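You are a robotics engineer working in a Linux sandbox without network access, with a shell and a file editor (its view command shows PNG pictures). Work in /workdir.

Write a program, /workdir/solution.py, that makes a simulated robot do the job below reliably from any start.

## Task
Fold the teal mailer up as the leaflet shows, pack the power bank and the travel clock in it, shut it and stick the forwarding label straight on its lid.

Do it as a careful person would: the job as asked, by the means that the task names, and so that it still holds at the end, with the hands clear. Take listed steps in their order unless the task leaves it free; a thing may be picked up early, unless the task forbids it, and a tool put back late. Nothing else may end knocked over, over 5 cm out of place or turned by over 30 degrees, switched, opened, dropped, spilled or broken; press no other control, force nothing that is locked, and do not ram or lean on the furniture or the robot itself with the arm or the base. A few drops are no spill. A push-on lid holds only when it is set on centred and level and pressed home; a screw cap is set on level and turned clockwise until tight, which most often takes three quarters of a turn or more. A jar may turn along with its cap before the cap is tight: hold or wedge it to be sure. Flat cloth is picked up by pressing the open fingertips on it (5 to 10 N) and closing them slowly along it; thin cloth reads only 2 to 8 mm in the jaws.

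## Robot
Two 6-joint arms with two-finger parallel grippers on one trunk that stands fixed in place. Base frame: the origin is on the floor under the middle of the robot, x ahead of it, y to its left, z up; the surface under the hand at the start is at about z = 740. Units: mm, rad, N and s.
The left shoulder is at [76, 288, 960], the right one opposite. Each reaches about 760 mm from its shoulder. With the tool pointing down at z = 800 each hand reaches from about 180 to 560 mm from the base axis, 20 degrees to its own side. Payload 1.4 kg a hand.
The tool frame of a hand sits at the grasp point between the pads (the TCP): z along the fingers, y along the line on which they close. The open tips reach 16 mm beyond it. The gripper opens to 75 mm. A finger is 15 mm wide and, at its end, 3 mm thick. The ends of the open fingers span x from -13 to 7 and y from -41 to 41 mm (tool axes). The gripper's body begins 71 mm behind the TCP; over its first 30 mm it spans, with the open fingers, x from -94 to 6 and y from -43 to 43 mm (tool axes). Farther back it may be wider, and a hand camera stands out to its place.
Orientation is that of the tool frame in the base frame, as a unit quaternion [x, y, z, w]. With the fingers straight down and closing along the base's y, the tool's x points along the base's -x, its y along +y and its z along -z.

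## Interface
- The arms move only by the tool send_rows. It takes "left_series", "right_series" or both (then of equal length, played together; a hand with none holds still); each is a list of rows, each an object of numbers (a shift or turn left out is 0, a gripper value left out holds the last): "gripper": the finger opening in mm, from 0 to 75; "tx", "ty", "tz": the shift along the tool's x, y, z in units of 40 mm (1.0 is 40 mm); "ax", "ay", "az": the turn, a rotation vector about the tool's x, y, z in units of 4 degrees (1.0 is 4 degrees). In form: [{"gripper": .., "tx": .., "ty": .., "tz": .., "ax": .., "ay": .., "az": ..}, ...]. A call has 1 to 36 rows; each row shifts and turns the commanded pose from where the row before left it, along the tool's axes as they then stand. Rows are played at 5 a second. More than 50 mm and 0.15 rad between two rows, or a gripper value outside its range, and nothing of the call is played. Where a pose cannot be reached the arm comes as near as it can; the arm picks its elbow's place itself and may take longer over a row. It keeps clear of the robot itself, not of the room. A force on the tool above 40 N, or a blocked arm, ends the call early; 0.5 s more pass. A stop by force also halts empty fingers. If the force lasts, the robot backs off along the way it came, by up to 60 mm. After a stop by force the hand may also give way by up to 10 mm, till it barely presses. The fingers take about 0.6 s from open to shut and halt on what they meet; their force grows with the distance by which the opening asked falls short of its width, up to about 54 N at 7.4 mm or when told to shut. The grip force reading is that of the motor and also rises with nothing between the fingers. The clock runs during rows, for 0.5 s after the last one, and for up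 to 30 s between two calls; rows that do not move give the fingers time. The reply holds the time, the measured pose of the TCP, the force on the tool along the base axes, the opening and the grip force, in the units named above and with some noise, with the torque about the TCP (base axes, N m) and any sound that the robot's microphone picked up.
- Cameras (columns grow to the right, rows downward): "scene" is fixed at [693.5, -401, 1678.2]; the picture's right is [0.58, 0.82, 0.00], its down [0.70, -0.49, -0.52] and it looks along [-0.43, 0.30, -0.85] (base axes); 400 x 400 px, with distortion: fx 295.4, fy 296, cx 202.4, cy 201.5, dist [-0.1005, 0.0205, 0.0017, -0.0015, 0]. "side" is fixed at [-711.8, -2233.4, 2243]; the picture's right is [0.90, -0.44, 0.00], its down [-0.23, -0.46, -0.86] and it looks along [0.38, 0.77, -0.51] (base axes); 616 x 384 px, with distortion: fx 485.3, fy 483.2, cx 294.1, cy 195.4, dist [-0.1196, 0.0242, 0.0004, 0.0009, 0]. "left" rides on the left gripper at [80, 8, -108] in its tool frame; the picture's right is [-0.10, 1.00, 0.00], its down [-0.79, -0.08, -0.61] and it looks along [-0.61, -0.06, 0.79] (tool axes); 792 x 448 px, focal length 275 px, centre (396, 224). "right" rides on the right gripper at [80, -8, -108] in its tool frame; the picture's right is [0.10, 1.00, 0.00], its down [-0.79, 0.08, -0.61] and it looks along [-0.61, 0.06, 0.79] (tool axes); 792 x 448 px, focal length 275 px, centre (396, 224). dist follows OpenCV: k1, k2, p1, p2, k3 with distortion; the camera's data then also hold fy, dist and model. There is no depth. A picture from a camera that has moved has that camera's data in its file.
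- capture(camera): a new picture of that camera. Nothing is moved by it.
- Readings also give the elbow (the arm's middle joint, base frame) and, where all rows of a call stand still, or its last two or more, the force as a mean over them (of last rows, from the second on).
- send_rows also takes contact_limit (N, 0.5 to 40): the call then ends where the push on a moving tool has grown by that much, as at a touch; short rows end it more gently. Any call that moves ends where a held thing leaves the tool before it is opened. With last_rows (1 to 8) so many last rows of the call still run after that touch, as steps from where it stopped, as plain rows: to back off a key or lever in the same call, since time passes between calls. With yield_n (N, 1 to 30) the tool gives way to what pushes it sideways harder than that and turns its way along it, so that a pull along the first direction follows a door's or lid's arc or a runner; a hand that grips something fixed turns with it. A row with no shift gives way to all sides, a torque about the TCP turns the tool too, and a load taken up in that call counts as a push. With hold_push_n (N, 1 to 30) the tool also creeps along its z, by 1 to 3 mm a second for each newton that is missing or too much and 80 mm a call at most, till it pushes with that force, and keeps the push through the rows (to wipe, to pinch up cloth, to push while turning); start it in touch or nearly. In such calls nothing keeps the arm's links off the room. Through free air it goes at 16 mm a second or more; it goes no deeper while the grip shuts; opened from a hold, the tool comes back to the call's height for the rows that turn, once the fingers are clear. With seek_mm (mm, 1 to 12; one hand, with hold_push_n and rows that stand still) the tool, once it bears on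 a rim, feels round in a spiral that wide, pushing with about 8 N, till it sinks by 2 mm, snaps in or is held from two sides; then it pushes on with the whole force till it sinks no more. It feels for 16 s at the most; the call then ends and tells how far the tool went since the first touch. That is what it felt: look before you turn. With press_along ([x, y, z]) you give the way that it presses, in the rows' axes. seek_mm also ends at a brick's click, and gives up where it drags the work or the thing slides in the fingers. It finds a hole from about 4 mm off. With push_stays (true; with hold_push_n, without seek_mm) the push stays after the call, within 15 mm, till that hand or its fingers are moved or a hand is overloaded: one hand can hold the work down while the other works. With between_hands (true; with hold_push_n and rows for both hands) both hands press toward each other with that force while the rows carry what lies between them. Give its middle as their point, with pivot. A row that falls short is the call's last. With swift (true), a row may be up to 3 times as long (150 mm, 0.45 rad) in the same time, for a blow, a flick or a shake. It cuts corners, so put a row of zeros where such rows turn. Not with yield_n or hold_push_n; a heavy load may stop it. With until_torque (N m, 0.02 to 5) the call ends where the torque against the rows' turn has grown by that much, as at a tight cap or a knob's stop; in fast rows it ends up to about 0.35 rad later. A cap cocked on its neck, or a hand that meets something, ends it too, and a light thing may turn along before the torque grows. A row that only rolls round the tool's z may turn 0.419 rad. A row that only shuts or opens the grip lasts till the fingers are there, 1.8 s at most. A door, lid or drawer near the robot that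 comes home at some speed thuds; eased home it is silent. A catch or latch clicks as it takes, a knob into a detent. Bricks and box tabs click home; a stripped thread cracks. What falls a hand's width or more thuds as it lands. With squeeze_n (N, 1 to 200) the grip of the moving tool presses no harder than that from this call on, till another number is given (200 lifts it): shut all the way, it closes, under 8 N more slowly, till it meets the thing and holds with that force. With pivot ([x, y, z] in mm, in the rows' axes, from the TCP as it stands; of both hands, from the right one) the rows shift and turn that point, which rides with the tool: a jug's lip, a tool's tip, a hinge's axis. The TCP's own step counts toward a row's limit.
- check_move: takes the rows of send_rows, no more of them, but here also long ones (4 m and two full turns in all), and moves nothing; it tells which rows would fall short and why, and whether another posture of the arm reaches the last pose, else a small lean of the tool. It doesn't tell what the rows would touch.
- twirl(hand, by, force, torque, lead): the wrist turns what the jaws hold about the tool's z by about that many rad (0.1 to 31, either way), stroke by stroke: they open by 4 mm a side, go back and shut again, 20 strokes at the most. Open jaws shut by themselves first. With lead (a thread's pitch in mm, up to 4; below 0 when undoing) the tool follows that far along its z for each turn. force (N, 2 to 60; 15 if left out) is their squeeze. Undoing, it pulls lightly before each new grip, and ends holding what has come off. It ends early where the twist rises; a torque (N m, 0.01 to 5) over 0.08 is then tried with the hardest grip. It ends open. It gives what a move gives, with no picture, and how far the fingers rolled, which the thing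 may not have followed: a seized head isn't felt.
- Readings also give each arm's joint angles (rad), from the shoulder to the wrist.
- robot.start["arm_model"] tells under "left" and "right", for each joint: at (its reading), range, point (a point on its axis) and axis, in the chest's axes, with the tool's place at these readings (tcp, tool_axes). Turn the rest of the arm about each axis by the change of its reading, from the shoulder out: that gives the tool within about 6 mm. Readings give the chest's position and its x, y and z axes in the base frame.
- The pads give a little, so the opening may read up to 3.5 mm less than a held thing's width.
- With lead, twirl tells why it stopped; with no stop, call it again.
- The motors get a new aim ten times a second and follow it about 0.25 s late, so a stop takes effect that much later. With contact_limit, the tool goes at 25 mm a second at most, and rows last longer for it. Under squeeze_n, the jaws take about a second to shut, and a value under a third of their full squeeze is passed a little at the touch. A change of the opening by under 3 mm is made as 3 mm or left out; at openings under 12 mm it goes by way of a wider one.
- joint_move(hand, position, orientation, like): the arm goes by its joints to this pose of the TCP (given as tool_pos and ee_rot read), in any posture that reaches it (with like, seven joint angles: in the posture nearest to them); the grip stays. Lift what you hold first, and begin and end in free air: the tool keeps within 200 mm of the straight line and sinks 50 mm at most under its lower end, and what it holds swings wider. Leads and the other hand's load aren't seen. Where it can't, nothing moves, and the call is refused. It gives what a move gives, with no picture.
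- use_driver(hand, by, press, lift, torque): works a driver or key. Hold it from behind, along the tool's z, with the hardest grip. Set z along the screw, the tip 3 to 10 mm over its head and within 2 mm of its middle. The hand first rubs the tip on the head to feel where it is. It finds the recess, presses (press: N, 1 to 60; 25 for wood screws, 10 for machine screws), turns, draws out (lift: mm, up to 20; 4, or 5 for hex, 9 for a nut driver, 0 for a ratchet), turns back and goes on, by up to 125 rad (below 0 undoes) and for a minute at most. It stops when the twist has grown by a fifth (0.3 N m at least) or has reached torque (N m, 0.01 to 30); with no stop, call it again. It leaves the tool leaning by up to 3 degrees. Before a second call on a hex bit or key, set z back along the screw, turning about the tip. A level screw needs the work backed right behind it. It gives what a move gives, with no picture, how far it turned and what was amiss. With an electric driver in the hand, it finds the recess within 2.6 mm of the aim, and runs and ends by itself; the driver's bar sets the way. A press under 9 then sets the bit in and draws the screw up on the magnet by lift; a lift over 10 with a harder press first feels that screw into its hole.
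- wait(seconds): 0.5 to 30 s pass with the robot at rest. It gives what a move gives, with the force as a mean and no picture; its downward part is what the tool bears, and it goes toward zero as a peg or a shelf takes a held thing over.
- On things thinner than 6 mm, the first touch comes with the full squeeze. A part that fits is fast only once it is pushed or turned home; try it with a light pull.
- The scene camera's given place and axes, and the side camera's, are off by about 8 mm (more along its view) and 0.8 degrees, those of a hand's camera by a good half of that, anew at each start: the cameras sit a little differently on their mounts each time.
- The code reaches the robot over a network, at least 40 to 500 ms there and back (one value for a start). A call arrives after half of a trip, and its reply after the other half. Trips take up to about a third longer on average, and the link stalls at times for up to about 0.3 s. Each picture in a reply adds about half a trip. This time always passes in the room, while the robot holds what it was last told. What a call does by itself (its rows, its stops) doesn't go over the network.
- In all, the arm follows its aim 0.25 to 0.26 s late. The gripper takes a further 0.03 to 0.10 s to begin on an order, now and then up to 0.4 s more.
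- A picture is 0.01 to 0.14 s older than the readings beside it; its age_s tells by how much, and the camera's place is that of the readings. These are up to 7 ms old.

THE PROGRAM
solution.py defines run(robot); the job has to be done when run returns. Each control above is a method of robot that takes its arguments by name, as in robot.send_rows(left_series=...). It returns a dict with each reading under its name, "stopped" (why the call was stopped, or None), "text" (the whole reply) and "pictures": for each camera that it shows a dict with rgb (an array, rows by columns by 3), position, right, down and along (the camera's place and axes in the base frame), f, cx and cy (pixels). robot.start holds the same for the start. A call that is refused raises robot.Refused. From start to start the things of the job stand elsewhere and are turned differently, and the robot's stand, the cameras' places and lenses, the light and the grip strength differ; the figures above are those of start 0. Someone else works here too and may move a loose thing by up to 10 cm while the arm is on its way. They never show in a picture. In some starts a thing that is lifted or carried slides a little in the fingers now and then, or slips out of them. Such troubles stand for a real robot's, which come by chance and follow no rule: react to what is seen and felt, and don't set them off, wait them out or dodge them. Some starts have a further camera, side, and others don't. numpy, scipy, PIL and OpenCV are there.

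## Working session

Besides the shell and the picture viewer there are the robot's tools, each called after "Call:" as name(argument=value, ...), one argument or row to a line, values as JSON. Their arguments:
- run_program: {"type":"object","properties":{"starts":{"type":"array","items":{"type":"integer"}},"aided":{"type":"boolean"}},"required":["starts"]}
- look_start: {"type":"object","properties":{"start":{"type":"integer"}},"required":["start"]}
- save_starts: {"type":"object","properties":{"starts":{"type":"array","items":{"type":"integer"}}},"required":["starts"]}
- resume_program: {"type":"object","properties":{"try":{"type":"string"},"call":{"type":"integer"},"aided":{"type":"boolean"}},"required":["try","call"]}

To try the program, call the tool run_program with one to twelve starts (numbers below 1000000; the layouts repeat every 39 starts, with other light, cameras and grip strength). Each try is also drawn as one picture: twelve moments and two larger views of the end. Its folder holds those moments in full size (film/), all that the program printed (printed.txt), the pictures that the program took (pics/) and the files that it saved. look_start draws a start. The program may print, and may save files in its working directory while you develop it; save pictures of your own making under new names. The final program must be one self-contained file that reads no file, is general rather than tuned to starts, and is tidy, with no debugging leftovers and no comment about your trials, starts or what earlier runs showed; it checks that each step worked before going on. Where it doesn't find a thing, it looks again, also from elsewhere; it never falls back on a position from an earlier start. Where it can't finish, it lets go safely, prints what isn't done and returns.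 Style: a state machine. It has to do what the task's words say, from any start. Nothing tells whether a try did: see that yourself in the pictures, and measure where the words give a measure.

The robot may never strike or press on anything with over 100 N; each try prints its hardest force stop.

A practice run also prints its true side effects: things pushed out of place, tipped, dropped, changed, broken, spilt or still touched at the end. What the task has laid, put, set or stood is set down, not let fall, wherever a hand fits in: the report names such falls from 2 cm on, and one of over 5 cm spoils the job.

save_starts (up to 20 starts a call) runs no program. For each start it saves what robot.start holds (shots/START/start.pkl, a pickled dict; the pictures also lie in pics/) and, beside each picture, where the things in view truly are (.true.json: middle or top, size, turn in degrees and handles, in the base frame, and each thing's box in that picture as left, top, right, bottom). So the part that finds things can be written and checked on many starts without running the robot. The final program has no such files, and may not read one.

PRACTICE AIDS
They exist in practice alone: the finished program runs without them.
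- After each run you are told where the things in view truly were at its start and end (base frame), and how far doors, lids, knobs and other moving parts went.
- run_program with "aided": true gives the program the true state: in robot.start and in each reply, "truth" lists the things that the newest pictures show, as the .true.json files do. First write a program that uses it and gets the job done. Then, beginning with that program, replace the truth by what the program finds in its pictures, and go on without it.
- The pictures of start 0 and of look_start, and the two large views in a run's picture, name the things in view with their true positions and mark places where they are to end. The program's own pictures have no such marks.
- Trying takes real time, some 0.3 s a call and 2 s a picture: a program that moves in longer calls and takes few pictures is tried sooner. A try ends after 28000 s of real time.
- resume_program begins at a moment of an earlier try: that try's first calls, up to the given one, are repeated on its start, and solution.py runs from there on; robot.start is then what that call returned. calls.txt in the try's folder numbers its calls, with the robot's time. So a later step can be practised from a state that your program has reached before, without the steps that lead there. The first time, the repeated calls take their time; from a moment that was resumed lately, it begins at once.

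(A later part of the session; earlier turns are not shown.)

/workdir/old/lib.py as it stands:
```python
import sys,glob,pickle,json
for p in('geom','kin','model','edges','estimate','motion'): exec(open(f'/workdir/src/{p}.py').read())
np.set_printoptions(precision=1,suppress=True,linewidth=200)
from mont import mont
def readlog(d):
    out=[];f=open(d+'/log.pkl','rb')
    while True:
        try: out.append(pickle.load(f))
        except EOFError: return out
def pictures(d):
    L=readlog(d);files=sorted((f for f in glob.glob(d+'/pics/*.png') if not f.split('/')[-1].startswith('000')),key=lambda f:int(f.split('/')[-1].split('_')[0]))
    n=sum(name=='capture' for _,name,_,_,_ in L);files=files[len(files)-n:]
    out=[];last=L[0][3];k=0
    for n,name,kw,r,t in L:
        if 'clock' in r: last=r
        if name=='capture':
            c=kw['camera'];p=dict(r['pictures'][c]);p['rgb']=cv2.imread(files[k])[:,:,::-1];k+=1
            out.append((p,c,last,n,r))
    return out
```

```bash
cd /workdir; cat src/dev.py
```

```text
import pickle, time, sys, os, warnings
warnings.filterwarnings('ignore', category=RuntimeWarning)
np.set_printoptions(precision=1, suppress=True, linewidth=200)
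DEV = open('dev.txt', 'w')

class Log:
    def __init__(s, robot):
        s.robot = robot; s.start = robot.start; s.Refused = robot.Refused; s.n = 0; s.truth = {}
        s.f = open('log.pkl', 'wb'); s.dump('start', {}, robot.start)
    def dump(s, name, kw, r):
        r = dict(r); r['pictures'] = {c: {k: v for k, v in p.items() if k != 'rgb'} for c, p in r.get('pictures', {}).items()}
        s.now = {t['name']: t for t in r.get('truth', [])}; s.truth.update(s.now)
        pickle.dump((s.n, name, kw, r, time.time()), s.f); s.f.flush()
        for l in r.get('text', '').split('\n'):
            if 'short' in l or 'stopped' in l or 'sound' in l or 'hear' in l or 'click' in l: print('   !!', s.n, l, file=DEV, flush=True)
    def __getattr__(s, name):
        def call(**kw):
            s.n += 1
            r = getattr(s.robot, name)(**kw); s.dump(name, kw, r); return r
        return call

SHORT = {'teal mailer ' + k: v for k, v in {'front wall': 'front', 'back wall': 'back', 'lid': 'lid', 'tuck flap': 'tuck', **{f'{a} {b}': c + d for a, d in (('left', 'L'), ('right', 'R')) for b, c in (('front ear', 'front_ear'), ('back ear', 'back_ear'), ('lid wing', 'wing'), ('outer wall', 'outer'), ('wall top', 'top'), ('inner wall', 'inner'))}}.items()}
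def true_angles(log): return {SHORT[n]: t['now'] for n, t in log.now.items() if n in SHORT}
HOME = {'left': [230, 330, 960], 'right': [230, -330, 960]}


class Lab:
    def __init__(s, robot, resume=None):
        s.robot = Log(robot)
        st = pickle.load(open(resume, 'rb')) if resume else None
        if st: s.robot.start = st['start']; s.robot.n = st['n']
        s.first = {k: v for k, v in s.robot.start.items() if k != 'pictures'}
        s.rig = Rig(s.robot); s.arms = s.rig.arms
        s.belief = Belief({h: s.arms[h].model for h in HANDS}); s.planner = Planner(s.arms, s.belief); s.extra = {}
        if st:
            s.belief.adopt(st['mean'], st['cov']); s.robot.truth.update(st['truth']); s.extra = st.get('extra', {})
            for h in HANDS: s.arms[h].__dict__.update(st['arms'][h])
        s.place_things()

    def place_things(s):
        for n in ('power bank', 'travel clock', 'forwarding label'):
            t = s.robot.truth.get(n)
            if t and n == 'forwarding label': s.planner.blocks['feeder'] = Block(frame(rot_z(t['yaw'] + 90), t['centre']) @ frame(None, (36, 0, -37)), (72, 61, 39))
            elif t and np.hypot(*(np.array(t['centre'])[:2] - s.robot.truth['teal mailer']['centre'][:2])) > 80: s.planner.blocks[n] = Block(frame(rot_z(t['yaw']), t['centre']), np.array(t['size']) / 2)

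    def say(s, *a):
        print(s.robot.n, *a, file=DEV, flush=True)

    def save(s, name):
        arms = {h: {k: v for k, v in a.__dict__.items() if k not in ('chain', 'model')} for h, a in s.arms.items()}
        pickle.dump(dict(start=s.first, n=s.robot.n, mean=s.belief.mean, cov=s.belief.cov, arms=arms, truth=s.robot.truth, extra=s.extra), open(f'ck_{name}.pkl', 'wb'))
        s.say('checkpoint', name)

    def tip(s, hand, point=TIP_END):
        return apply(inverse(s.belief.box()) @ s.arms[hand].tool, point)

    def state(s, tag='', hand=None, cams=()):
        for c in cams: s.robot.capture(camera=c)
        m = s.robot.now.get('teal mailer', {})
        s.say(tag, *([f'tip {s.tip(hand)} w {s.arms[hand].width} F {s.arms[hand].force}'] if hand else []), '|', m.get('centre'), m.get('yaw'), m.get('tilt'),
              ' '.join(f'{k}={v:.0f}' for k, v in sorted(true_angles(s.robot).items()) if abs(v) > 5.5).replace('ront', '').replace('ack', '').replace('_ear', 'e').replace('uter', '').replace('nner', '').replace('top', 't'))

    def travel(s, hand, goal, opening=None):
        arm = s.arms[hand]
        path = s.planner.route(hand, goal, max(arm.width, opening or 0))
        s.rig.play({hand: (arm.commands(path), opening)}, rest=2)

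    def home(s, *hands):
        for h in hands or HANDS: s.travel(h, frame(DOWN, HOME[h]), WIDE)

    def leg(s, stroke, name, part=slice(None), openings=None, **kw):
        leg, box = stroke.legs[name], s.belief.box()
        return s.rig.move(stroke.hand, box @ leg.poses[part], leg.openings[part] if openings is None else openings, rotate(box[:3, :3], leg.forces[part]), leg.point, **kw)

    def look(s, hand, shift=0, twist=0, true_shape=True, reaches=(20, 14, 9, 6, 4, 3)):
        shot = s.rig.shot(hand)
        if true_shape:
            for k, v in true_angles(s.robot).items(): s.belief.expect(k, v, 1.0)
        s.belief.loosen(shift, twist)
        mean, cov, ed = s.belief.fit([shot], reaches); s.belief.adopt(mean, cov)
        s.say('look', hand, *([len(ed[0].miss), ed[0].sought, np.median(abs(ed[0].miss)).round(2)] if ed else []), s.belief.mean[s.belief.PLACE], 'true', s.robot.truth['teal mailer']['centre'], s.robot.truth['teal mailer']['yaw'])

    def true_shape(s, cam='scene'):
        s.robot.capture(camera=cam)
        for k, v in true_angles(s.robot).items(): s.belief.expect(k, v, 1.0)

    def calibrate(s, count=6):
        m = s.robot.truth['teal mailer']; c = np.array(m['centre']); rng = np.random.default_rng(2)
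        s.belief.put(c[0], c[1], m['yaw'], 15, 3)
        s.home()
        shots = {h: [] for h in HANDS}
        for h in HANDS:
            arm, sg = s.arms[h], SIDE[h]
            while len(shots[h]) < count:
                p = c + [rng.uniform(-130, 100), sg*rng.uniform(-40, 200), 0]; p[2] = rng.uniform(800, 900)
                R = rot_z(-sg*rng.uniform(-40, 110)) @ rot_y(rng.uniform(-30, 25)) @ rot_x(rng.uniform(-35, 35)) @ DOWN
                cam = p + R @ [80, 0, -108]; v = R @ unit([-.45, 0, .89])
                hit = cam + v*(740-cam[2])/v[2]
                if v[2] > -0.4 or np.linalg.norm(hit-c) > 130 or p[0] < 280 or (p[2] < 860 and p[1] > 170): continue
                if arm.model.solve(frame(R, p))[1] < 8: continue
                s.travel(h, frame(R, p), WIDE); s.rig.grip(h, WIDE); shots[h].append(s.rig.shot(h))
            s.home(h)
            s.say(h, 'tips', s.belief.see_fingertips(h, shots[h][0].view, fingertip_pixels([x.view for x in shots[h]])))
        for i in range(count):
            for h in HANDS:
                mean, cov, ed = s.belief.fit([shots[h][i]], (30, 20, 14, 9, 6, 4, 3) if i < 3 else (9, 6, 4, 3)); s.belief.adopt(mean, cov)
        s.say('calibrated', s.belief.mean[s.belief.PLACE])

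    def choose(s, *families, **kw):
        t = time.time(); found = s.planner.strokes(families, s.belief.box(), s.belief.shape, **kw)
        if not found: raise Setback('no stroke')
        s.say('chose', found[0].hand, {k: round(float(v[0])) for k, v in found[0].values.items()}, 'margin', round(found[0].margin), f'{time.time() - t:.1f}s')
        return found[0]

    def pair(s, works, holds):
        t = time.time(); w, h, score = s.planner.pair(works, holds, s.belief.box(), s.belief.shape)
        if w is None: raise Setback('no pair')
        s.say('pair', w.hand, {k: round(float(v[0])) for k, v in w.values.items()}, round(w.margin), 'hold', {k: round(float(v[0])) for k, v in h.values.items()}, round(h.margin), 'score', round(score), f'{time.time() - t:.1f}s')
        return w, h

    def hold(s, st):
        near = st.legs['near']; s.travel(st.hand, s.belief.box() @ near.poses[0], near.openings[0])
        s.leg(st, 'near', part=slice(1, 2), rest=1); s.leg(st, 'press', rest=1)

    def unhold(s, st):
        leg, box = st.legs['press'], s.belief.box()
        s.rig.move(st.hand, box @ np.r_[leg.poses[::-1], st.legs['near'].poses[::-1]], None, np.r_[leg.forces[::-1], np.zeros((2, 3))], leg.point)

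    def probe(s, tag, st, name):
        leg = next(iter(st.legs.values())); arm = s.arms[st.hand]; s.robot.capture(camera=s.extra.get('cam', st.hand))
        K = s.belief.box() @ BLANK.crease(name, s.belief.shape); p = apply(inverse(K) @ arm.tool, leg.point)
        s.state(f'{tag} tip {p} r {np.hypot(p[0], p[2]):.0f} a {np.degrees(np.arctan2(p[2], p[0])):.0f} w {arm.width} F {K[:3, :3].T @ arm.force}')

    def pinch(L, name, roll, leans, alongs, push=14, squeeze=8, gap=5, hands=HANDS):
        st = L.choose(Family(pinch_stroke(name, push, None, gap, 0.15), side=(1, -1), lean=leans, roll=[roll], along=alongs), hands=hands); h = st.hand; arm = L.arms[h]
        side = st.values['side'][0]; lean = st.values['lean'][0]; K = BLANK.crease(name, L.belief.shape)
        def tips(): return ' '.join(str(apply(inverse(L.belief.box() @ K) @ arm.tool, fingertip(lean, s * side * arm.width / 2))) for s in (-1, 1))
        def state(tag, cams=()): L.state(f'{tag} {tips()} w {arm.width} F {(L.belief.box() @ K)[:3, :3].T @ arm.force}', cams=cams)
        near = st.legs['near']; L.travel(h, L.belief.box() @ near.poses[0], WIDE); L.look(h, 1, .3)
        L.leg(st, 'near', part=slice(1, 2), rest=2); L.rig.settle(h, L.belief.box() @ near.poses[1], near.point)
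        L.leg(st, 'press', rest=2)
        L.leg(st, 'shut', openings=54, squeeze_n=squeeze, rest=3); state('shut')
        try:
            L.leg(st, 'roll', part=slice(0, 3), openings=54, angle=7); state('top', [h])
            L.leg(st, 'roll', part=slice(3, 5), openings=54, angle=7); state('back', [h])
            L.leg(st, 'open', rest=2)
        except Setback as e: L.say(e); L.rig.grip(h, WIDE)
        L.leg(st, 'leave', squeeze_n=200); L.look(h, 2, .5); state('done')
        return h

    def bite(L, w, name):
        near = w.legs['near']; L.travel(w.hand, L.belief.box() @ near.poses[0], near.openings[0]); L.look(w.hand, 2, .5); w.reshape(L.belief.shape); near = w.legs['near']
        L.leg(w, 'near', part=slice(1, 2), rest=2); L.rig.settle(w.hand, L.belief.box() @ near.poses[1], near.point)
        L.leg(w, 'in', step=6, rest=1); L.probe('in', w, name)
        L.leg(w, 'shut', rest=3); L.probe('shut', w, name)

    def sync(L, hand):
        """place from truth, refined by a look"""
        L.true_shape(); m = L.robot.truth['teal mailer']; off = L.extra.setdefault('off', np.zeros(3))
        if L.robot.now: L.belief.put(m['centre'][0] + off[0], m['centre'][1] + off[1], m['yaw'] + off[2], 4, 1.5)
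        L.look(hand)

    def fold(L, w, name, iron=True):
        L.leg(w, 'over', step=10); L.probe('over', w, name)
        if iron:
            L.leg(w, 'iron', rest=3); L.probe('iron', w, name)
            for _ in range(3): L.robot.wait(seconds=5); L.probe('dwell', w, name)
        L.leg(w, 'back', step=8, rest=2); L.probe('back', w, name)
        L.rig.grip(w.hand, 36); L.leg(w, 'leave'); L.belief.expect(name, 88, 3); L.sync(w.hand); L.state('folded')

    def poke(L, w, name):
        near = w.legs['near']; L.travel(w.hand, L.belief.box() @ near.poses[0], 0); L.look(w.hand, 2, .5); w.reshape(L.belief.shape); near = w.legs['near']
        L.leg(w, 'near', part=slice(1, 2), rest=2); L.rig.settle(w.hand, L.belief.box() @ near.poses[1], near.point)
        L.leg(w, 'over', part=slice(0, 7), step=8); L.follow(w, 'over', name, part=slice(7, 9))
        L.leg(w, 'back', step=8)
        L.leg(w, 'leave'); L.belief.expect(name, 84, 3); L.look(w.hand, 2, .5); L.state('poked')

    def follow(L, w, name, tag, offset=None, tolerance=4, most=22, part=slice(None)):
        leg, box, arm = w.legs[name], L.belief.box(), L.arms[w.hand]; offset = np.zeros(3) if offset is None else offset
        for pose, opening, force in list(zip(box @ leg.poses, leg.openings, rotate(box[:3, :3], leg.forces)))[part]:
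            for _ in range(3):
                L.rig.move(w.hand, frame(None, offset) @ pose, opening, force, leg.point, step=8)
                error = apply(pose, leg.point) - apply(arm.tool, leg.point)
                offset = offset + 0.8 * error; offset *= min(1, most / np.linalg.norm(offset))
                if np.linalg.norm(error) < tolerance: break
            L.probe(f'{name} e {box[:3, :3].T @ error} o {box[:3, :3].T @ offset}', w, tag)
        return offset

    def nudge(L, w):
        near = w.legs['near']; L.travel(w.hand, L.belief.box() @ near.poses[0], 0); L.leg(w, 'near', part=slice(1, 2)); L.leg(w, 'push', step=8, rest=2); L.state('pushed', cams=['scene'])
        L.leg(w, 'leave', step=6); L.belief.expect('back', 87, 2); L.true_shape(); L.state('nudged')

    def tilt(L, s, deg):
        p = np.array([-s * FLOOR_X, 0, 0]); h = L.extra['holder']
        goal = L.belief.box() @ placed(rot_y(-s * deg), p, p) @ L.extra['grip']
        L.rig.move(h, goal, step=6, angle=3, rest=2); L.rig.settle(h, goal); L.state('tilted', h, ['scene'])

    def drag(L, w, x, y, yaw):
        """carry the box by the flap just bitten"""
        p = L.belief.mean[L.belief.PLACE]; a = p[[0, 1, 5]].copy(); b = np.array([x, y, a[2] + wrap(yaw - a[2])]); grip = w.legs['shut'].poses[-1]; goals = []
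        for t in np.linspace(0, 1, 7)[1:]:
            p[[0, 1, 5]] = a + t * (b - a); goals.append(L.belief.box() @ grip)
        L.rig.move(w.hand, goals, step=12, angle=4, rest=2); L.rig.settle(w.hand, goals[-1]); L.state('dragged', w.hand, ['scene'])

    def clamp(L, st):
        near = st.legs['near']; h = st.hand; L.travel(h, L.belief.box() @ near.poses[0], near.openings[0]); L.look(h, 2, .5); st.reshape(L.belief.shape); near = st.legs['near']
        L.leg(st, 'near', part=slice(1, 2), rest=1); L.leg(st, 'in', rest=2); L.rig.settle(h, L.belief.box() @ st.legs['in'].poses[-1])
        L.rig.grip(h, 0, rest=3); L.extra['grip'] = inverse(L.belief.box()) @ L.arms[h].tool; L.extra['holder'] = h; L.state('clamped', h, [h])

    def shift(L, x=None, y=None, yaw=None, lift=0, press=0):
        h = L.extra['holder']; p = L.belief.mean[L.belief.PLACE]
        if x is not None: p[0], p[1], p[5] = x, y, yaw
        i = L.belief.PLACE.start
        for k, v, sp in ((2, 741.4 + lift, 4 if lift else .05), (3, 0, 3 if lift else .02), (4, 0, 3 if lift else .02)): L.belief.reset(i + k, v, sp)
        goal = L.belief.box() @ L.extra['grip']
        L.rig.move(h, goal, step=12, angle=4, rest=2)
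        if press: L.rig.move(h, [goal] * 3, forces=np.array([.4, .8, 1])[:, None] * press * -UP, rest=2)
        else: L.rig.settle(h, goal)
        L.state('shifted', h, ['scene'])

    def upright(L, deg, press=7):
        K = BLANK.crease('front', L.belief.shape); d = deg - L.belief.angle('front')
        L.extra['grip'] = K @ frame(rot_y(-d)) @ inverse(K) @ L.extra['grip']; L.belief.expect('front', deg, 1)
        L.rig.move(L.extra['holder'], L.belief.box() @ L.extra['grip'], forces=-press * UP, angle=3, rest=2); L.state('upright', L.extra['holder'], ['scene'])

    def unclamp(L):
        h = L.extra['holder']; L.rig.move(h, L.belief.box() @ L.extra['grip'], rest=1); L.rig.grip(h, 30); L.rig.move(h, L.arms[h].tool @ frame(None, (0, 0, -65))); L.sync(h)

    def carry(L, x, y, yaw, hands=HANDS, keep=False, sides=(1, -1), alongs=(-40, 0, 40), leans=(-15, 0, 15, 30)):
        fam = Family(clamp_stroke('front'), side=sides, lean=leans, along=alongs); target = frame(rot_z(yaw), (x, y, 741.4)); best = None
        for st in L.planner.strokes([fam], L.belief.box(), L.belief.shape, hands, count=20):
            a = st.score; L.planner.rate(st, target)
            if best is None or min(a, st.score) > best[0]: best = min(a, st.score), st
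        L.say('carry', best[1].hand, best[1].values, best[0]); L.clamp(best[1]); L.shift(x, y, yaw)
        if not keep: L.unclamp()
        return best[1].hand


def run(robot):
    import traceback
    try: trial(robot)
    except Exception: print(''.join(l for l in traceback.format_exc().splitlines(True) if not l.strip().startswith(('~', '^')))[-900:], file=DEV, flush=True)


def watch(L, h, target, distance=190, tries=400):
    """put a hand's camera where it sees target"""
    arm = L.arms[h]; rng = np.random.default_rng(1); best = []
    for _ in range(tries):
        d = unit(rot_z(rng.uniform(0, 360)) @ rot_y(rng.uniform(15, 50)) @ X); up = rot_exp(d * rng.uniform(-3.1, 3.1)) @ UP
        C = frame(np.c_[unit(cross(d, up)), cross(d, unit(cross(d, up))), d] @ rot_x(-18), target - distance * rng.uniform(1, 1.5) * d)
        T = C @ inverse(arm.model.mount); q, spare = arm.model.solve(T)
        if spare < 5: continue
        balls = Bulk.centres(arm.model.links(q), WIDE)
        gap = min(L.planner.room_gaps(balls).min(), Bulk.between(balls, L.arms[OTHER[h]].balls).min() - 30, (BLANK.gaps(L.belief.box() @ BLANK.frames(L.belief.shape), balls).min(0) - Bulk.RADII).min())
        if gap > 20: best.append((np.linalg.norm(C[:3, 3] - target), T))
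    L.travel(h, min(best, key=lambda b: b[0])[1], WIDE)
```

```bash
cd /workdir; cat old/src2/exp_093.py; ls old old/src2
```

```text
def pokes(ear):
    al = 1 if ear in ('back_earR', 'front_earL') else -1
    return [Family(poke_stroke(ear, 40, 2.2, 156), up=(1, -1), along=[al * 90], lean=(20, 32, 45, 58), twist=range(0, 360, 30), first=(-35, -20, -5), last=(15, 30, 45))]
CL = [Family(clamp_stroke('front'), side=(1, -1), lean=(-15, 0, 15, 30), along=(-40, -20, 0, 20, 40))]

def low(ear, end=152):
    al = 1 if ear in ('back_earR', 'front_earL') else -1
    return [Family(poke_stroke(ear, 40, 2.2, end, .5), up=[al], along=[al * 76, al * 82], lean=(35, 45, 55), twist=range(0, 360, 30), first=(-20, -5, 10), last=(15, 30))]

def fixed(st): return [Family(st.family.build, **{k: list(v) for k, v in st.values.items()})]

def roll(L, end, hold, nudge=True):
    s = 1 if end == 'R' else -1; name = 'outer' + end
    sh = L.belief.shape.copy(); L.belief.expect('back', 88, 1)
    w, h = L.pair([Family(roll_stroke(end), side=(1, -1), lean=(10, 20, 30), along=(-15, 0, 15), first=[35])], hold)
    L.belief.expect('back', sh[2], 1); L.clamp(h); L.shift(press=5); L.upright(89, 5)
    if nudge: L.nudge(L.choose(Family(nudge_stroke(end, upright=104), lean=(20, 35, 50, 60), slope=(50, 65, 80, 90), twist=range(0, 360, 30)), hands=[w.hand]))
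    L.tilt(s, 8)
    near = w.legs['near']; L.travel(w.hand, L.belief.box() @ near.poses[0], 4); L.leg(w, 'near', part=slice(1, 2), rest=1)
    L.rig.move(w.hand, L.belief.box() @ near.poses[1] @ frame(None, (0, 0, 30)), step=6, rest=2)
    L.shift(press=7); L.leg(w, 'up', part=slice(0, 5), step=8); L.probe('up', w, name); L.look(w.hand, 3, 1); L.extra['roll'] = w.values; L.save('up' + end)
    L.leg(w, 'up', part=slice(5, 8), step=8); L.probe('up', w, name)
    offset = L.follow(w, 'over', name); L.save('over' + end)
    for i in range(3): L.leg(w, 'down', part=slice(i, i + 1), step=5, rest=1); L.probe('down', w, name)
    L.leg(w, 'shut', step=4, rest=2, squeeze_n=20); L.probe('shut', w, name)
    L.rig.grip(w.hand, 0, squeeze_n=30, rest=5); L.probe('shut', w, name)
    T = L.arms[w.hand].tool; L.rig.grip(w.hand, 20, rest=1); L.rig.move(w.hand, frame(None, 16 * UP) @ T, rest=1); L.rig.grip(w.hand, 0, squeeze_n=7, rest=6); L.probe('light', w, name)
    L.rig.move(w.hand, [T] * 2, forces=-10 * UP, step=3, rest=2); L.probe('slid', w, name); L.rig.move(w.hand, [T] * 2, rest=1)
    L.rig.grip(w.hand, 30, squeeze_n=200); L.probe('open', w, name); L.leg(w, 'leave'); L.look(w.hand, 2, .5); L.state('rolled'); L.home(w.hand)
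    L.unclamp(); L.home(h.hand); L.sync(h.hand); L.state('free'); L.save('rolled' + end)

def WP(e): return [Family(poke_stroke('wing'+e,40,3.5,160),up=[SIGN[e]],along=[SIGN[e]*172],lean=(20,35,50,65),twist=range(0,360,30),first=(-35,-20,-5),last=(15,30,45,70))]
def SC(*ends): return [Family(clamp_stroke('outer'+e),side=(1,-1),lean=(15,30,45,55),along=(-20,0,20)) for e in ends]
TK=[Family(tuck_stroke(85),side=(1,-1),lean=(-30,-15,0,15,30),along=(-25,0,25),slope=[3],back=(5,10,15))]
CS=[Family(close_stroke(112, 37),side=(1,-1),lean=(-30,-15,0,15,30),along=(-25,0,25))]

def spot(L, name):
    t = L.robot.truth[name]; return inverse(L.belief.box()) @ frame(rot_z(t['yaw']), (t['centre'][0] - 2, t['centre'][1] + 1, 740))

def lift(L, name, half, h, families):
    for _ in range(5):
        t = L.robot.truth[name]; take = None
        for k, values in enumerate(families):
            try: take = L.choose(Family(thing_stroke(spot(L, name), half), **values), hands=[h]); break
            except Setback: pass
        near = take.legs['near']; L.travel(h, L.belief.box() @ near.poses[0], near.openings[0])
        L.leg(take, 'near', part=slice(1, 2), rest=1); L.rig.settle(h, L.belief.box() @ near.poses[1], near.point); L.robot.capture(camera=h)
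        if np.linalg.norm(np.array(L.robot.truth[name]['centre']) - t['centre']) < 3: break
    L.leg(take, 'in', step=8, rest=2); L.rig.settle(h, L.belief.box() @ take.legs['in'].poses[0], near.point)
    L.say('gripped', L.rig.grip(h, 0, squeeze_n=25, rest=6)); L.robot.capture(camera=h)
    L.leg(take, 'near', part=slice(None, None, -1), openings=0, rest=1); L.robot.capture(camera=h); L.say(L.arms[h].width, L.robot.now.get(name))
    return take, k

def lower(L, name, put):
    h = put.hand; near = put.legs['near']; L.travel(h, frame(None, 25 * UP) @ L.belief.box() @ near.poses[0], 0); L.look(h, 2, .5)
    L.leg(put, 'near', openings=0, rest=1); L.rig.settle(h, L.belief.box() @ near.poses[1], near.point); L.probe('over', put, 'outerR')
    L.leg(put, 'in', openings=0, step=5, rest=2); L.probe('down', put, 'outerR'); L.say(L.robot.now.get(name))
    L.rig.grip(h, near.openings[0], squeeze_n=200); L.leg(put, 'near', part=slice(None, None, -1), rest=1); L.robot.capture(camera=h); L.say(L.robot.now.get(name))

def pack(L, name, x):
    t = L.robot.truth[name]; half = np.array(t['size']) / 2; del L.planner.blocks[name]
    put = L.choose(Family(thing_stroke(frame(None, (x, 4, 1.4)), half, 8), facing=(1, -1), lean=(30, 35), tilt=[-np.sign(x) * 10], skew=[0], along=[0]), hands=['right']); h = put.hand
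    direct = dict(facing=(1, -1), lean=put.values['lean'], tilt=(0, 5, -5), skew=(0, 10, -10), along=[0])
    wide = dict(facing=(1, -1), lean=(25, 35, 45), tilt=(0, 5, -5, 10, -10), skew=(0, 10, -10, 18, -18), along=[0, 15, -15])
    take, k = lift(L, name, half, h, [direct, wide])
    if k:
        same = {n: list(v) for n, v in take.values.items()}
        park = L.choose(*[Family(thing_stroke(inverse(L.belief.box()) @ frame(rot_z(yaw), (480, -380, 740)), half), **same) for yaw in range(0, 360, 30) if abs(wrap(2 * (yaw - 90))) < 70], hands=[h])
        lower(L, name, park); lift(L, name, half, h, [direct])
    lower(L, name, put)

def CW(e): return [Family(curl_stroke('wing'+e,33,4),side=(1,-1),lean=(-50,-35,-20,0,20,35,50),along=[SIGN[e]*165],first=(-35,-20,0),last=(0,12))]
def wing(L, e):
    name = 'wing' + e
    w, h = L.pair(CW(e), SC('R', 'L') + CL); L.clamp(h); L.shift(press=6)
    near = w.legs['near']; L.travel(w.hand, L.belief.box() @ near.poses[0], near.openings[0]); L.look(w.hand, 2, .5); w.reshape(L.belief.shape); near = w.legs['near']
    L.leg(w, 'near', part=slice(1, 2), rest=1); L.rig.settle(w.hand, L.belief.box() @ near.poses[1], near.point)
    L.follow(w, 'over', name, part=slice(1, 8), tolerance=6, most=12)
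    L.leg(w, 'shut', step=5, rest=3, squeeze_n=15); L.probe('shut', w, name)
    L.leg(w, 'back', step=6, squeeze_n=200); L.probe('back', w, name); L.leg(w, 'leave'); L.belief.expect(name, 88, 3); L.look(w.hand, 2, .5); L.state('curled')
    L.home(w.hand); L.unclamp(); L.home(h.hand); L.state('free'); L.save(name)

def tuck(L):
    w = L.choose(*TK); L.bite(w, 'tuck')
    L.leg(w, 'over', step=8, rest=2); L.probe('over', w, 'tuck'); L.state(cams=['scene']); L.leg(w, 'back', step=8, rest=2); L.probe('back', w, 'tuck')
    L.rig.grip(w.hand, 36); L.leg(w, 'leave'); L.belief.expect('tuck', 60, 3); L.sync(w.hand); L.state('tucked'); L.home(w.hand); L.state('free'); L.save('tuck')

def vee(L, w, tag):
    L.robot.capture(camera='scene'); a = true_angles(L.robot); m = L.robot.truth['teal mailer']; arm = L.arms[w.hand]
    for k in ('lid', 'tuck'):
        if k in a: L.belief.expect(k, a[k], 1)
    off = L.extra['off']
    K = frame(rot_z(m['yaw'] + off[2]), (m['centre'][0] + off[0], m['centre'][1] + off[1], 741.4)) @ BLANK.crease('tuck', L.belief.shape); side, lean = w.values['side'][0], w.values['lean'][0]
    A, B = (apply(inverse(K) @ arm.tool, fingertip(lean, s * side * arm.width / 2)) for s in (1, -1))
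    L.say(tag, 'lid', a.get('lid'), 'tuck', a.get('tuck'), 'A', A, 'B r %.0f a %.0f' % (np.hypot(B[0], B[2]), np.degrees(np.arctan2(B[2], B[0]))), 'w', arm.width, 'F', K[:3, :3].T @ arm.force, m['centre'], m['yaw'], m['tilt'])
    return L.belief.angle('lid'), L.belief.angle('tuck')

def close(L):
    w = L.choose(*CS); h = w.hand; arm = L.arms[h]
    near = w.legs['near']; L.travel(w.hand, L.belief.box() @ near.poses[0], near.openings[0]); L.look(w.hand, 2, .5); w.reshape(L.belief.shape); near = w.legs['near']
    m = L.robot.truth['teal mailer']; L.extra['off'] = L.belief.mean[L.belief.PLACE][[0, 1, 5]] - [*m['centre'][:2], m['yaw']]
    L.leg(w, 'near', part=slice(1, 2), rest=1); L.rig.settle(w.hand, L.belief.box() @ near.poses[1], near.point)
    offset = np.zeros(3); tight = 0
    def go(name, i, radial=True, times=3):
        nonlocal offset
        leg = w.legs[name]
        for _ in range(times):
            box = L.belief.box(); pose = box @ leg.poses[i]
            L.rig.move(h, frame(None, offset) @ pose, leg.openings[i] - tight, box[:3, :3] @ leg.forces[i], leg.point, step=7, rest=1)
            error = apply(pose, leg.point) - apply(arm.tool, leg.point)
            if not radial:
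                u = (box @ BLANK.crease('tuck', leg.shape[i]))[:3, 0]; error -= u * (u @ error)
            offset = offset + 0.8 * error; offset *= min(1, 22 / np.linalg.norm(offset))
            if np.linalg.norm(error) < 3: break
        return vee(L, w, f'{name}{i} e {box[:3, :3].T @ error} o {box[:3, :3].T @ offset}')
    for i in (1, 2, 3, 4): go('over', i, times=2)
    go('shut', 0); lid, tuck = go('shut', 1); L.robot.capture(camera=h)
    def tighten(tuck):
        nonlocal tight
        for _ in range(3):
            if tuck >= 107: break
            tight += 3.1; L.rig.grip(h, arm.opening - 3.1); lid, tuck = vee(L, w, 'tighter')
    pass
    for i in range(3): lid, tuck = go('swing', i, True, 3)
    L.robot.capture(camera=h)
    for i in range(3): go('lower', i, True, 2)
    L.robot.capture(camera=h); tight = 0
    for i in range(5): go('press', i, True, 2 if i < 3 else 1)
    L.leg(w, 'leave', step=6); vee(L, w, 'left'); L.sync(w.hand); L.home(w.hand); L.state('end', cams=['scene']); L.save('closed')

TK=[Family(tuck_stroke(110),side=(1,-1),lean=(-45,-30,-15,0,15,30,45),along=(-25,0,25),slope=(3,15,30),back=(10,20,30,40))]
def tuck(L):
    w, h = L.pair(TK, SC('R', 'L') + CL); L.clamp(h); L.shift(press=6); L.bite(w, 'tuck')
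    L.leg(w, 'over', step=8, rest=2); L.probe('over', w, 'tuck'); L.state(cams=['scene']); L.leg(w, 'back', step=8, rest=2); L.probe('back', w, 'tuck')
    L.rig.grip(w.hand, 36); L.leg(w, 'leave'); L.belief.expect('tuck', 60, 3); L.sync(w.hand); L.state('tucked'); L.home(w.hand); L.unclamp(); L.home(h.hand); L.state('free', cams=['scene']); L.save('tuck')

def label(L):
    t = L.robot.truth['forwarding label']; c = np.array([555, 296, 815.]); h = 'left'; arm = L.arms[h]
    L.planner.blocks['feeder'] = Block(frame(rot_z(-37), c) @ frame(None, (49, 0, -38)), (60, 60, 37))
    edge = inverse(L.belief.box()) @ frame(rot_z(-217), c) @ frame(None, (35, 0, 0))
    w = L.choose(Family(peel_stroke(edge), side=[1], lean=[0], slope=[20]), hands=[h])
    def see(tag, *cams):
        for cam in cams: L.robot.capture(camera=cam)
        l, f = L.robot.now.get('forwarding label', {}), L.robot.now.get('label feeder', {}); m = L.robot.truth['teal mailer']
        L.say(tag, 'tip', L.tip(h), arm.width, arm.force, 'label', apply(inverse(frame(rot_z(m['yaw']), m['centre'])), l.get('centre', (0, 0, 0))), l.get('yaw', 0) - m['yaw'], l.get('tilt'), l.get('foot_top_z'), 'box', m['centre'], m['yaw'], f.get('centre'))
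    near = w.legs['near']; L.travel(h, L.belief.box() @ near.poses[0], near.openings[0]); L.leg(w, 'near', part=slice(1, 2), rest=1); L.rig.settle(h, L.belief.box() @ near.poses[1], near.point)
    L.leg(w, 'in', step=6, rest=1); L.rig.settle(h, L.belief.box() @ w.legs['in'].poses[0], near.point); see('in', h)
    L.rig.grip(h, 0, rest=4); L.leg(w, 'peel', step=5, rest=4); see('peel', 'scene'); L.leg(w, 'lift', step=5, rest=1); see('lift', 'scene')
    L.save('peeled')
    w = L.choose(Family(lay_stroke(12), facing=(90, -90), side=[1], lean=[0], slope=(20, 25, 30, 35)), hands=[h])
    near = w.legs['near']; L.travel(h, L.belief.box() @ near.poses[0], 0); L.rig.settle(h, L.belief.box() @ near.poses[0], near.point)
    watch(L, 'right', L.belief.box()[:3, 3] + (0, 0, 80)); see('near', 'right'); L.save('above')
    L.leg(w, 'near', part=slice(1, 2), rest=1); L.rig.settle(h, L.belief.box() @ near.poses[1], near.point); see('near', 'right')
    for i in range(4): L.leg(w, 'down', part=slice(i, i + 1), step=4, rest=1); L.rig.settle(h, L.belief.box() @ w.legs['down'].poses[i], near.point, 2); see('down', 'right')
    L.extra['lay'] = w.values; L.save('laid')

def trial(robot):
    L = Lab(robot); L.say('t0', time.time())
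    m = L.robot.truth['teal mailer']; L.belief.put(m['centre'][0], m['centre'][1], m['yaw'], 15, 3)
    L.home(); L.robot.capture(camera='scene')
    for h in HANDS: L.robot.capture(camera=h)
    L.place_things(); L.calibrate(5)
    for h, n in (('right', 'power bank'), ('right', 'travel clock'), ('left', 'forwarding label')):
        try: watch(L, h, np.array(L.robot.truth[n]['centre']), 200); L.robot.capture(camera=h)
        except Exception as e: L.say(n, repr(e))
    L.home(); L.save('cal'); L.say('t1', time.time())
old:
exp_092.py
lib.py
plan.py
src1
src2

old/src2:
body.py
dev.py
edges.py
estimate.py
exp_093.py
geom.py
kin.py
lab.py
lab2.py
model.py
motion.py
plan.py
strokes.py
```

```bash
cd /workdir; cat tmp/lib.py tmp/lay.py; cat last.sh brief.sh pics.py
```

```text
import sys,glob,pickle,json,os
PARTS=open('/workdir/PARTS').read().split()
for p in PARTS: exec(compile(open(f'/workdir/src/{p}.py').read(),p+'.py','exec'))
np.set_printoptions(precision=1,suppress=True,linewidth=200)
from mont import mont
def readlog(d):
    out=[];f=open(d+'/log.pkl','rb')
    while True:
        try: out.append(pickle.load(f))
        except EOFError: return out
def pictures(d):
    L=readlog(d);files=sorted((f for f in glob.glob(d+'/pics/*.png') if not f.split('/')[-1].startswith('000')),key=lambda f:int(f.split('/')[-1].split('_')[0]))
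    n=sum(name=='capture' for _,name,_,_,_ in L);files=files[len(files)-n:]
    out=[];last=L[0][3];k=0
    for n,name,kw,r,t in L:
        if 'clock' in r: last=r
        if name=='capture':
            c=kw['camera'];p=dict(r['pictures'][c]);p['rgb']=cv2.imread(files[k])[:,:,::-1];k+=1
            out.append((p,c,last,n,r))
    return out
from lib import *
import time
st=pickle.load(open('/workdir/shots/3/start.pkl','rb'));A={h:Arm(h,st) for h in HANDS}
B=Belief({h:A[h].model for h in HANDS});P=Planner(A,B)
FLAT=np.zeros(BLANK.count)
def box(x,y,yaw): return frame(rot_z(yaw),(x,y,TABLE_Z+CARD/2))
def show(s): return s.hand[0]+' '+' '.join(f'{k}={v[0]:.0f}' for k,v in s.values.items())+f' m={s.margin:.0f} s={s.score:.0f}'
def nm(i): return 'tip' if i%18<7 and i<36 else 'fin' if i<36 else 'palm' if i<48 else 'cyl' if i<53 else 'cam' if i<60 else 'wrist' if i<65 else 'arm'
def explain(s,bx):
    arm=A[s.hand]
    for n,leg in s.legs.items():
        q,spare=arm.model.solve(bx@leg.poses,exact=False);balls=Bulk.centres(arm.model.links(q),leg.openings)
        card=BLANK.gaps(bx@BLANK.frames(leg.shape),balls)-Bulk.RADII+Bulk.AT_WORK;card[:,leg.touches,:Bulk.FINGERS]=np.inf
        room=P.room_gaps(balls)+Bulk.AT_WORK;i=np.unravel_index(card.argmin(),card.shape);j=np.unravel_index(room.argmin(),room.shape)
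        print(f'  {n}: spare {spare.min():.0f}@{spare.argmin()} q{np.degrees(q[spare.argmin()]).round()} card {card.min():.0f}@{i[0]} {BLANK.names[i[1]]} {nm(i[2])} room {room.min():.0f}@{j[0]} {nm(j[1])} body {P.body_gap(balls).min():.0f}')
def best(fam,bx,shape,hands=HANDS,limit=300):
    out=[]
    cost,poses=fam.poses(shape)
    for h in hands:
        spare=A[h].model.solve(bx@poses,exact=False)[1].min(1);bound=np.minimum(spare,14)-cost
        for r in np.argsort(-bound)[:limit]:
            if out and max(o.score for o in out)>=bound[r]: break
            s=Stroke(fam,r,h,shape);P.rate(s,bx);out.append(s)
    return max(out,key=lambda s:s.score)
#!/bin/bash
cd /workdir/runs; d=$(ls -d [0-9]* | tail -1); echo $d; cat $d/dev.txt | cut -c1-${1:-260} | tail -${2:-80}
#!/bin/bash
/workdir/last.sh 240 ${1:-60} | sed 's/ i[LR]=[0-9]*//g; s/ o[LR]=[0-9]*//g; s/ t[LR]=[0-9]*//g; s/ [fb]e[LR]=[0-9]*//g'; date
import sys,glob,cv2
sys.path.insert(0,'/workdir/tmp')
from mont import mont
import argparse
a=argparse.ArgumentParser();a.add_argument('-d',default='');a.add_argument('-c',default='');a.add_argument('-n',type=int,default=6);a.add_argument('-s',type=float,default=0.8);a.add_argument('-k',type=int,default=2);a.add_argument('-f',default='');a.add_argument('--crop',default='');a.add_argument('--film',action='store_true')
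a=a.parse_args()
d=sorted(glob.glob('/workdir/runs/'+a.d+'*'))[-1]
fs=sorted(glob.glob(d+('/film/*.png' if a.film else '/pics/*'+a.c+'*.png')),key=lambda f:(len(f.split('/')[-1].split('_')[0]),f))
if a.f: fs=[f for f in fs if f.split('/')[-1].split('_')[0].lstrip('0') in a.f.split(',')]
else: fs=fs[-a.n:]
ims=[cv2.imread(f) for f in fs]
if a.crop: x0,y0,x1,y1=map(int,a.crop.split(','));ims=[i[y0:y1,x0:x1] for i in ims]
cv2.imwrite('/workdir/tmp/a.png',mont(ims,a.k,a.s,[f.split('/')[-1][:-4] for f in fs]));print(d,[f.split('/')[-1] for f in fs])
```

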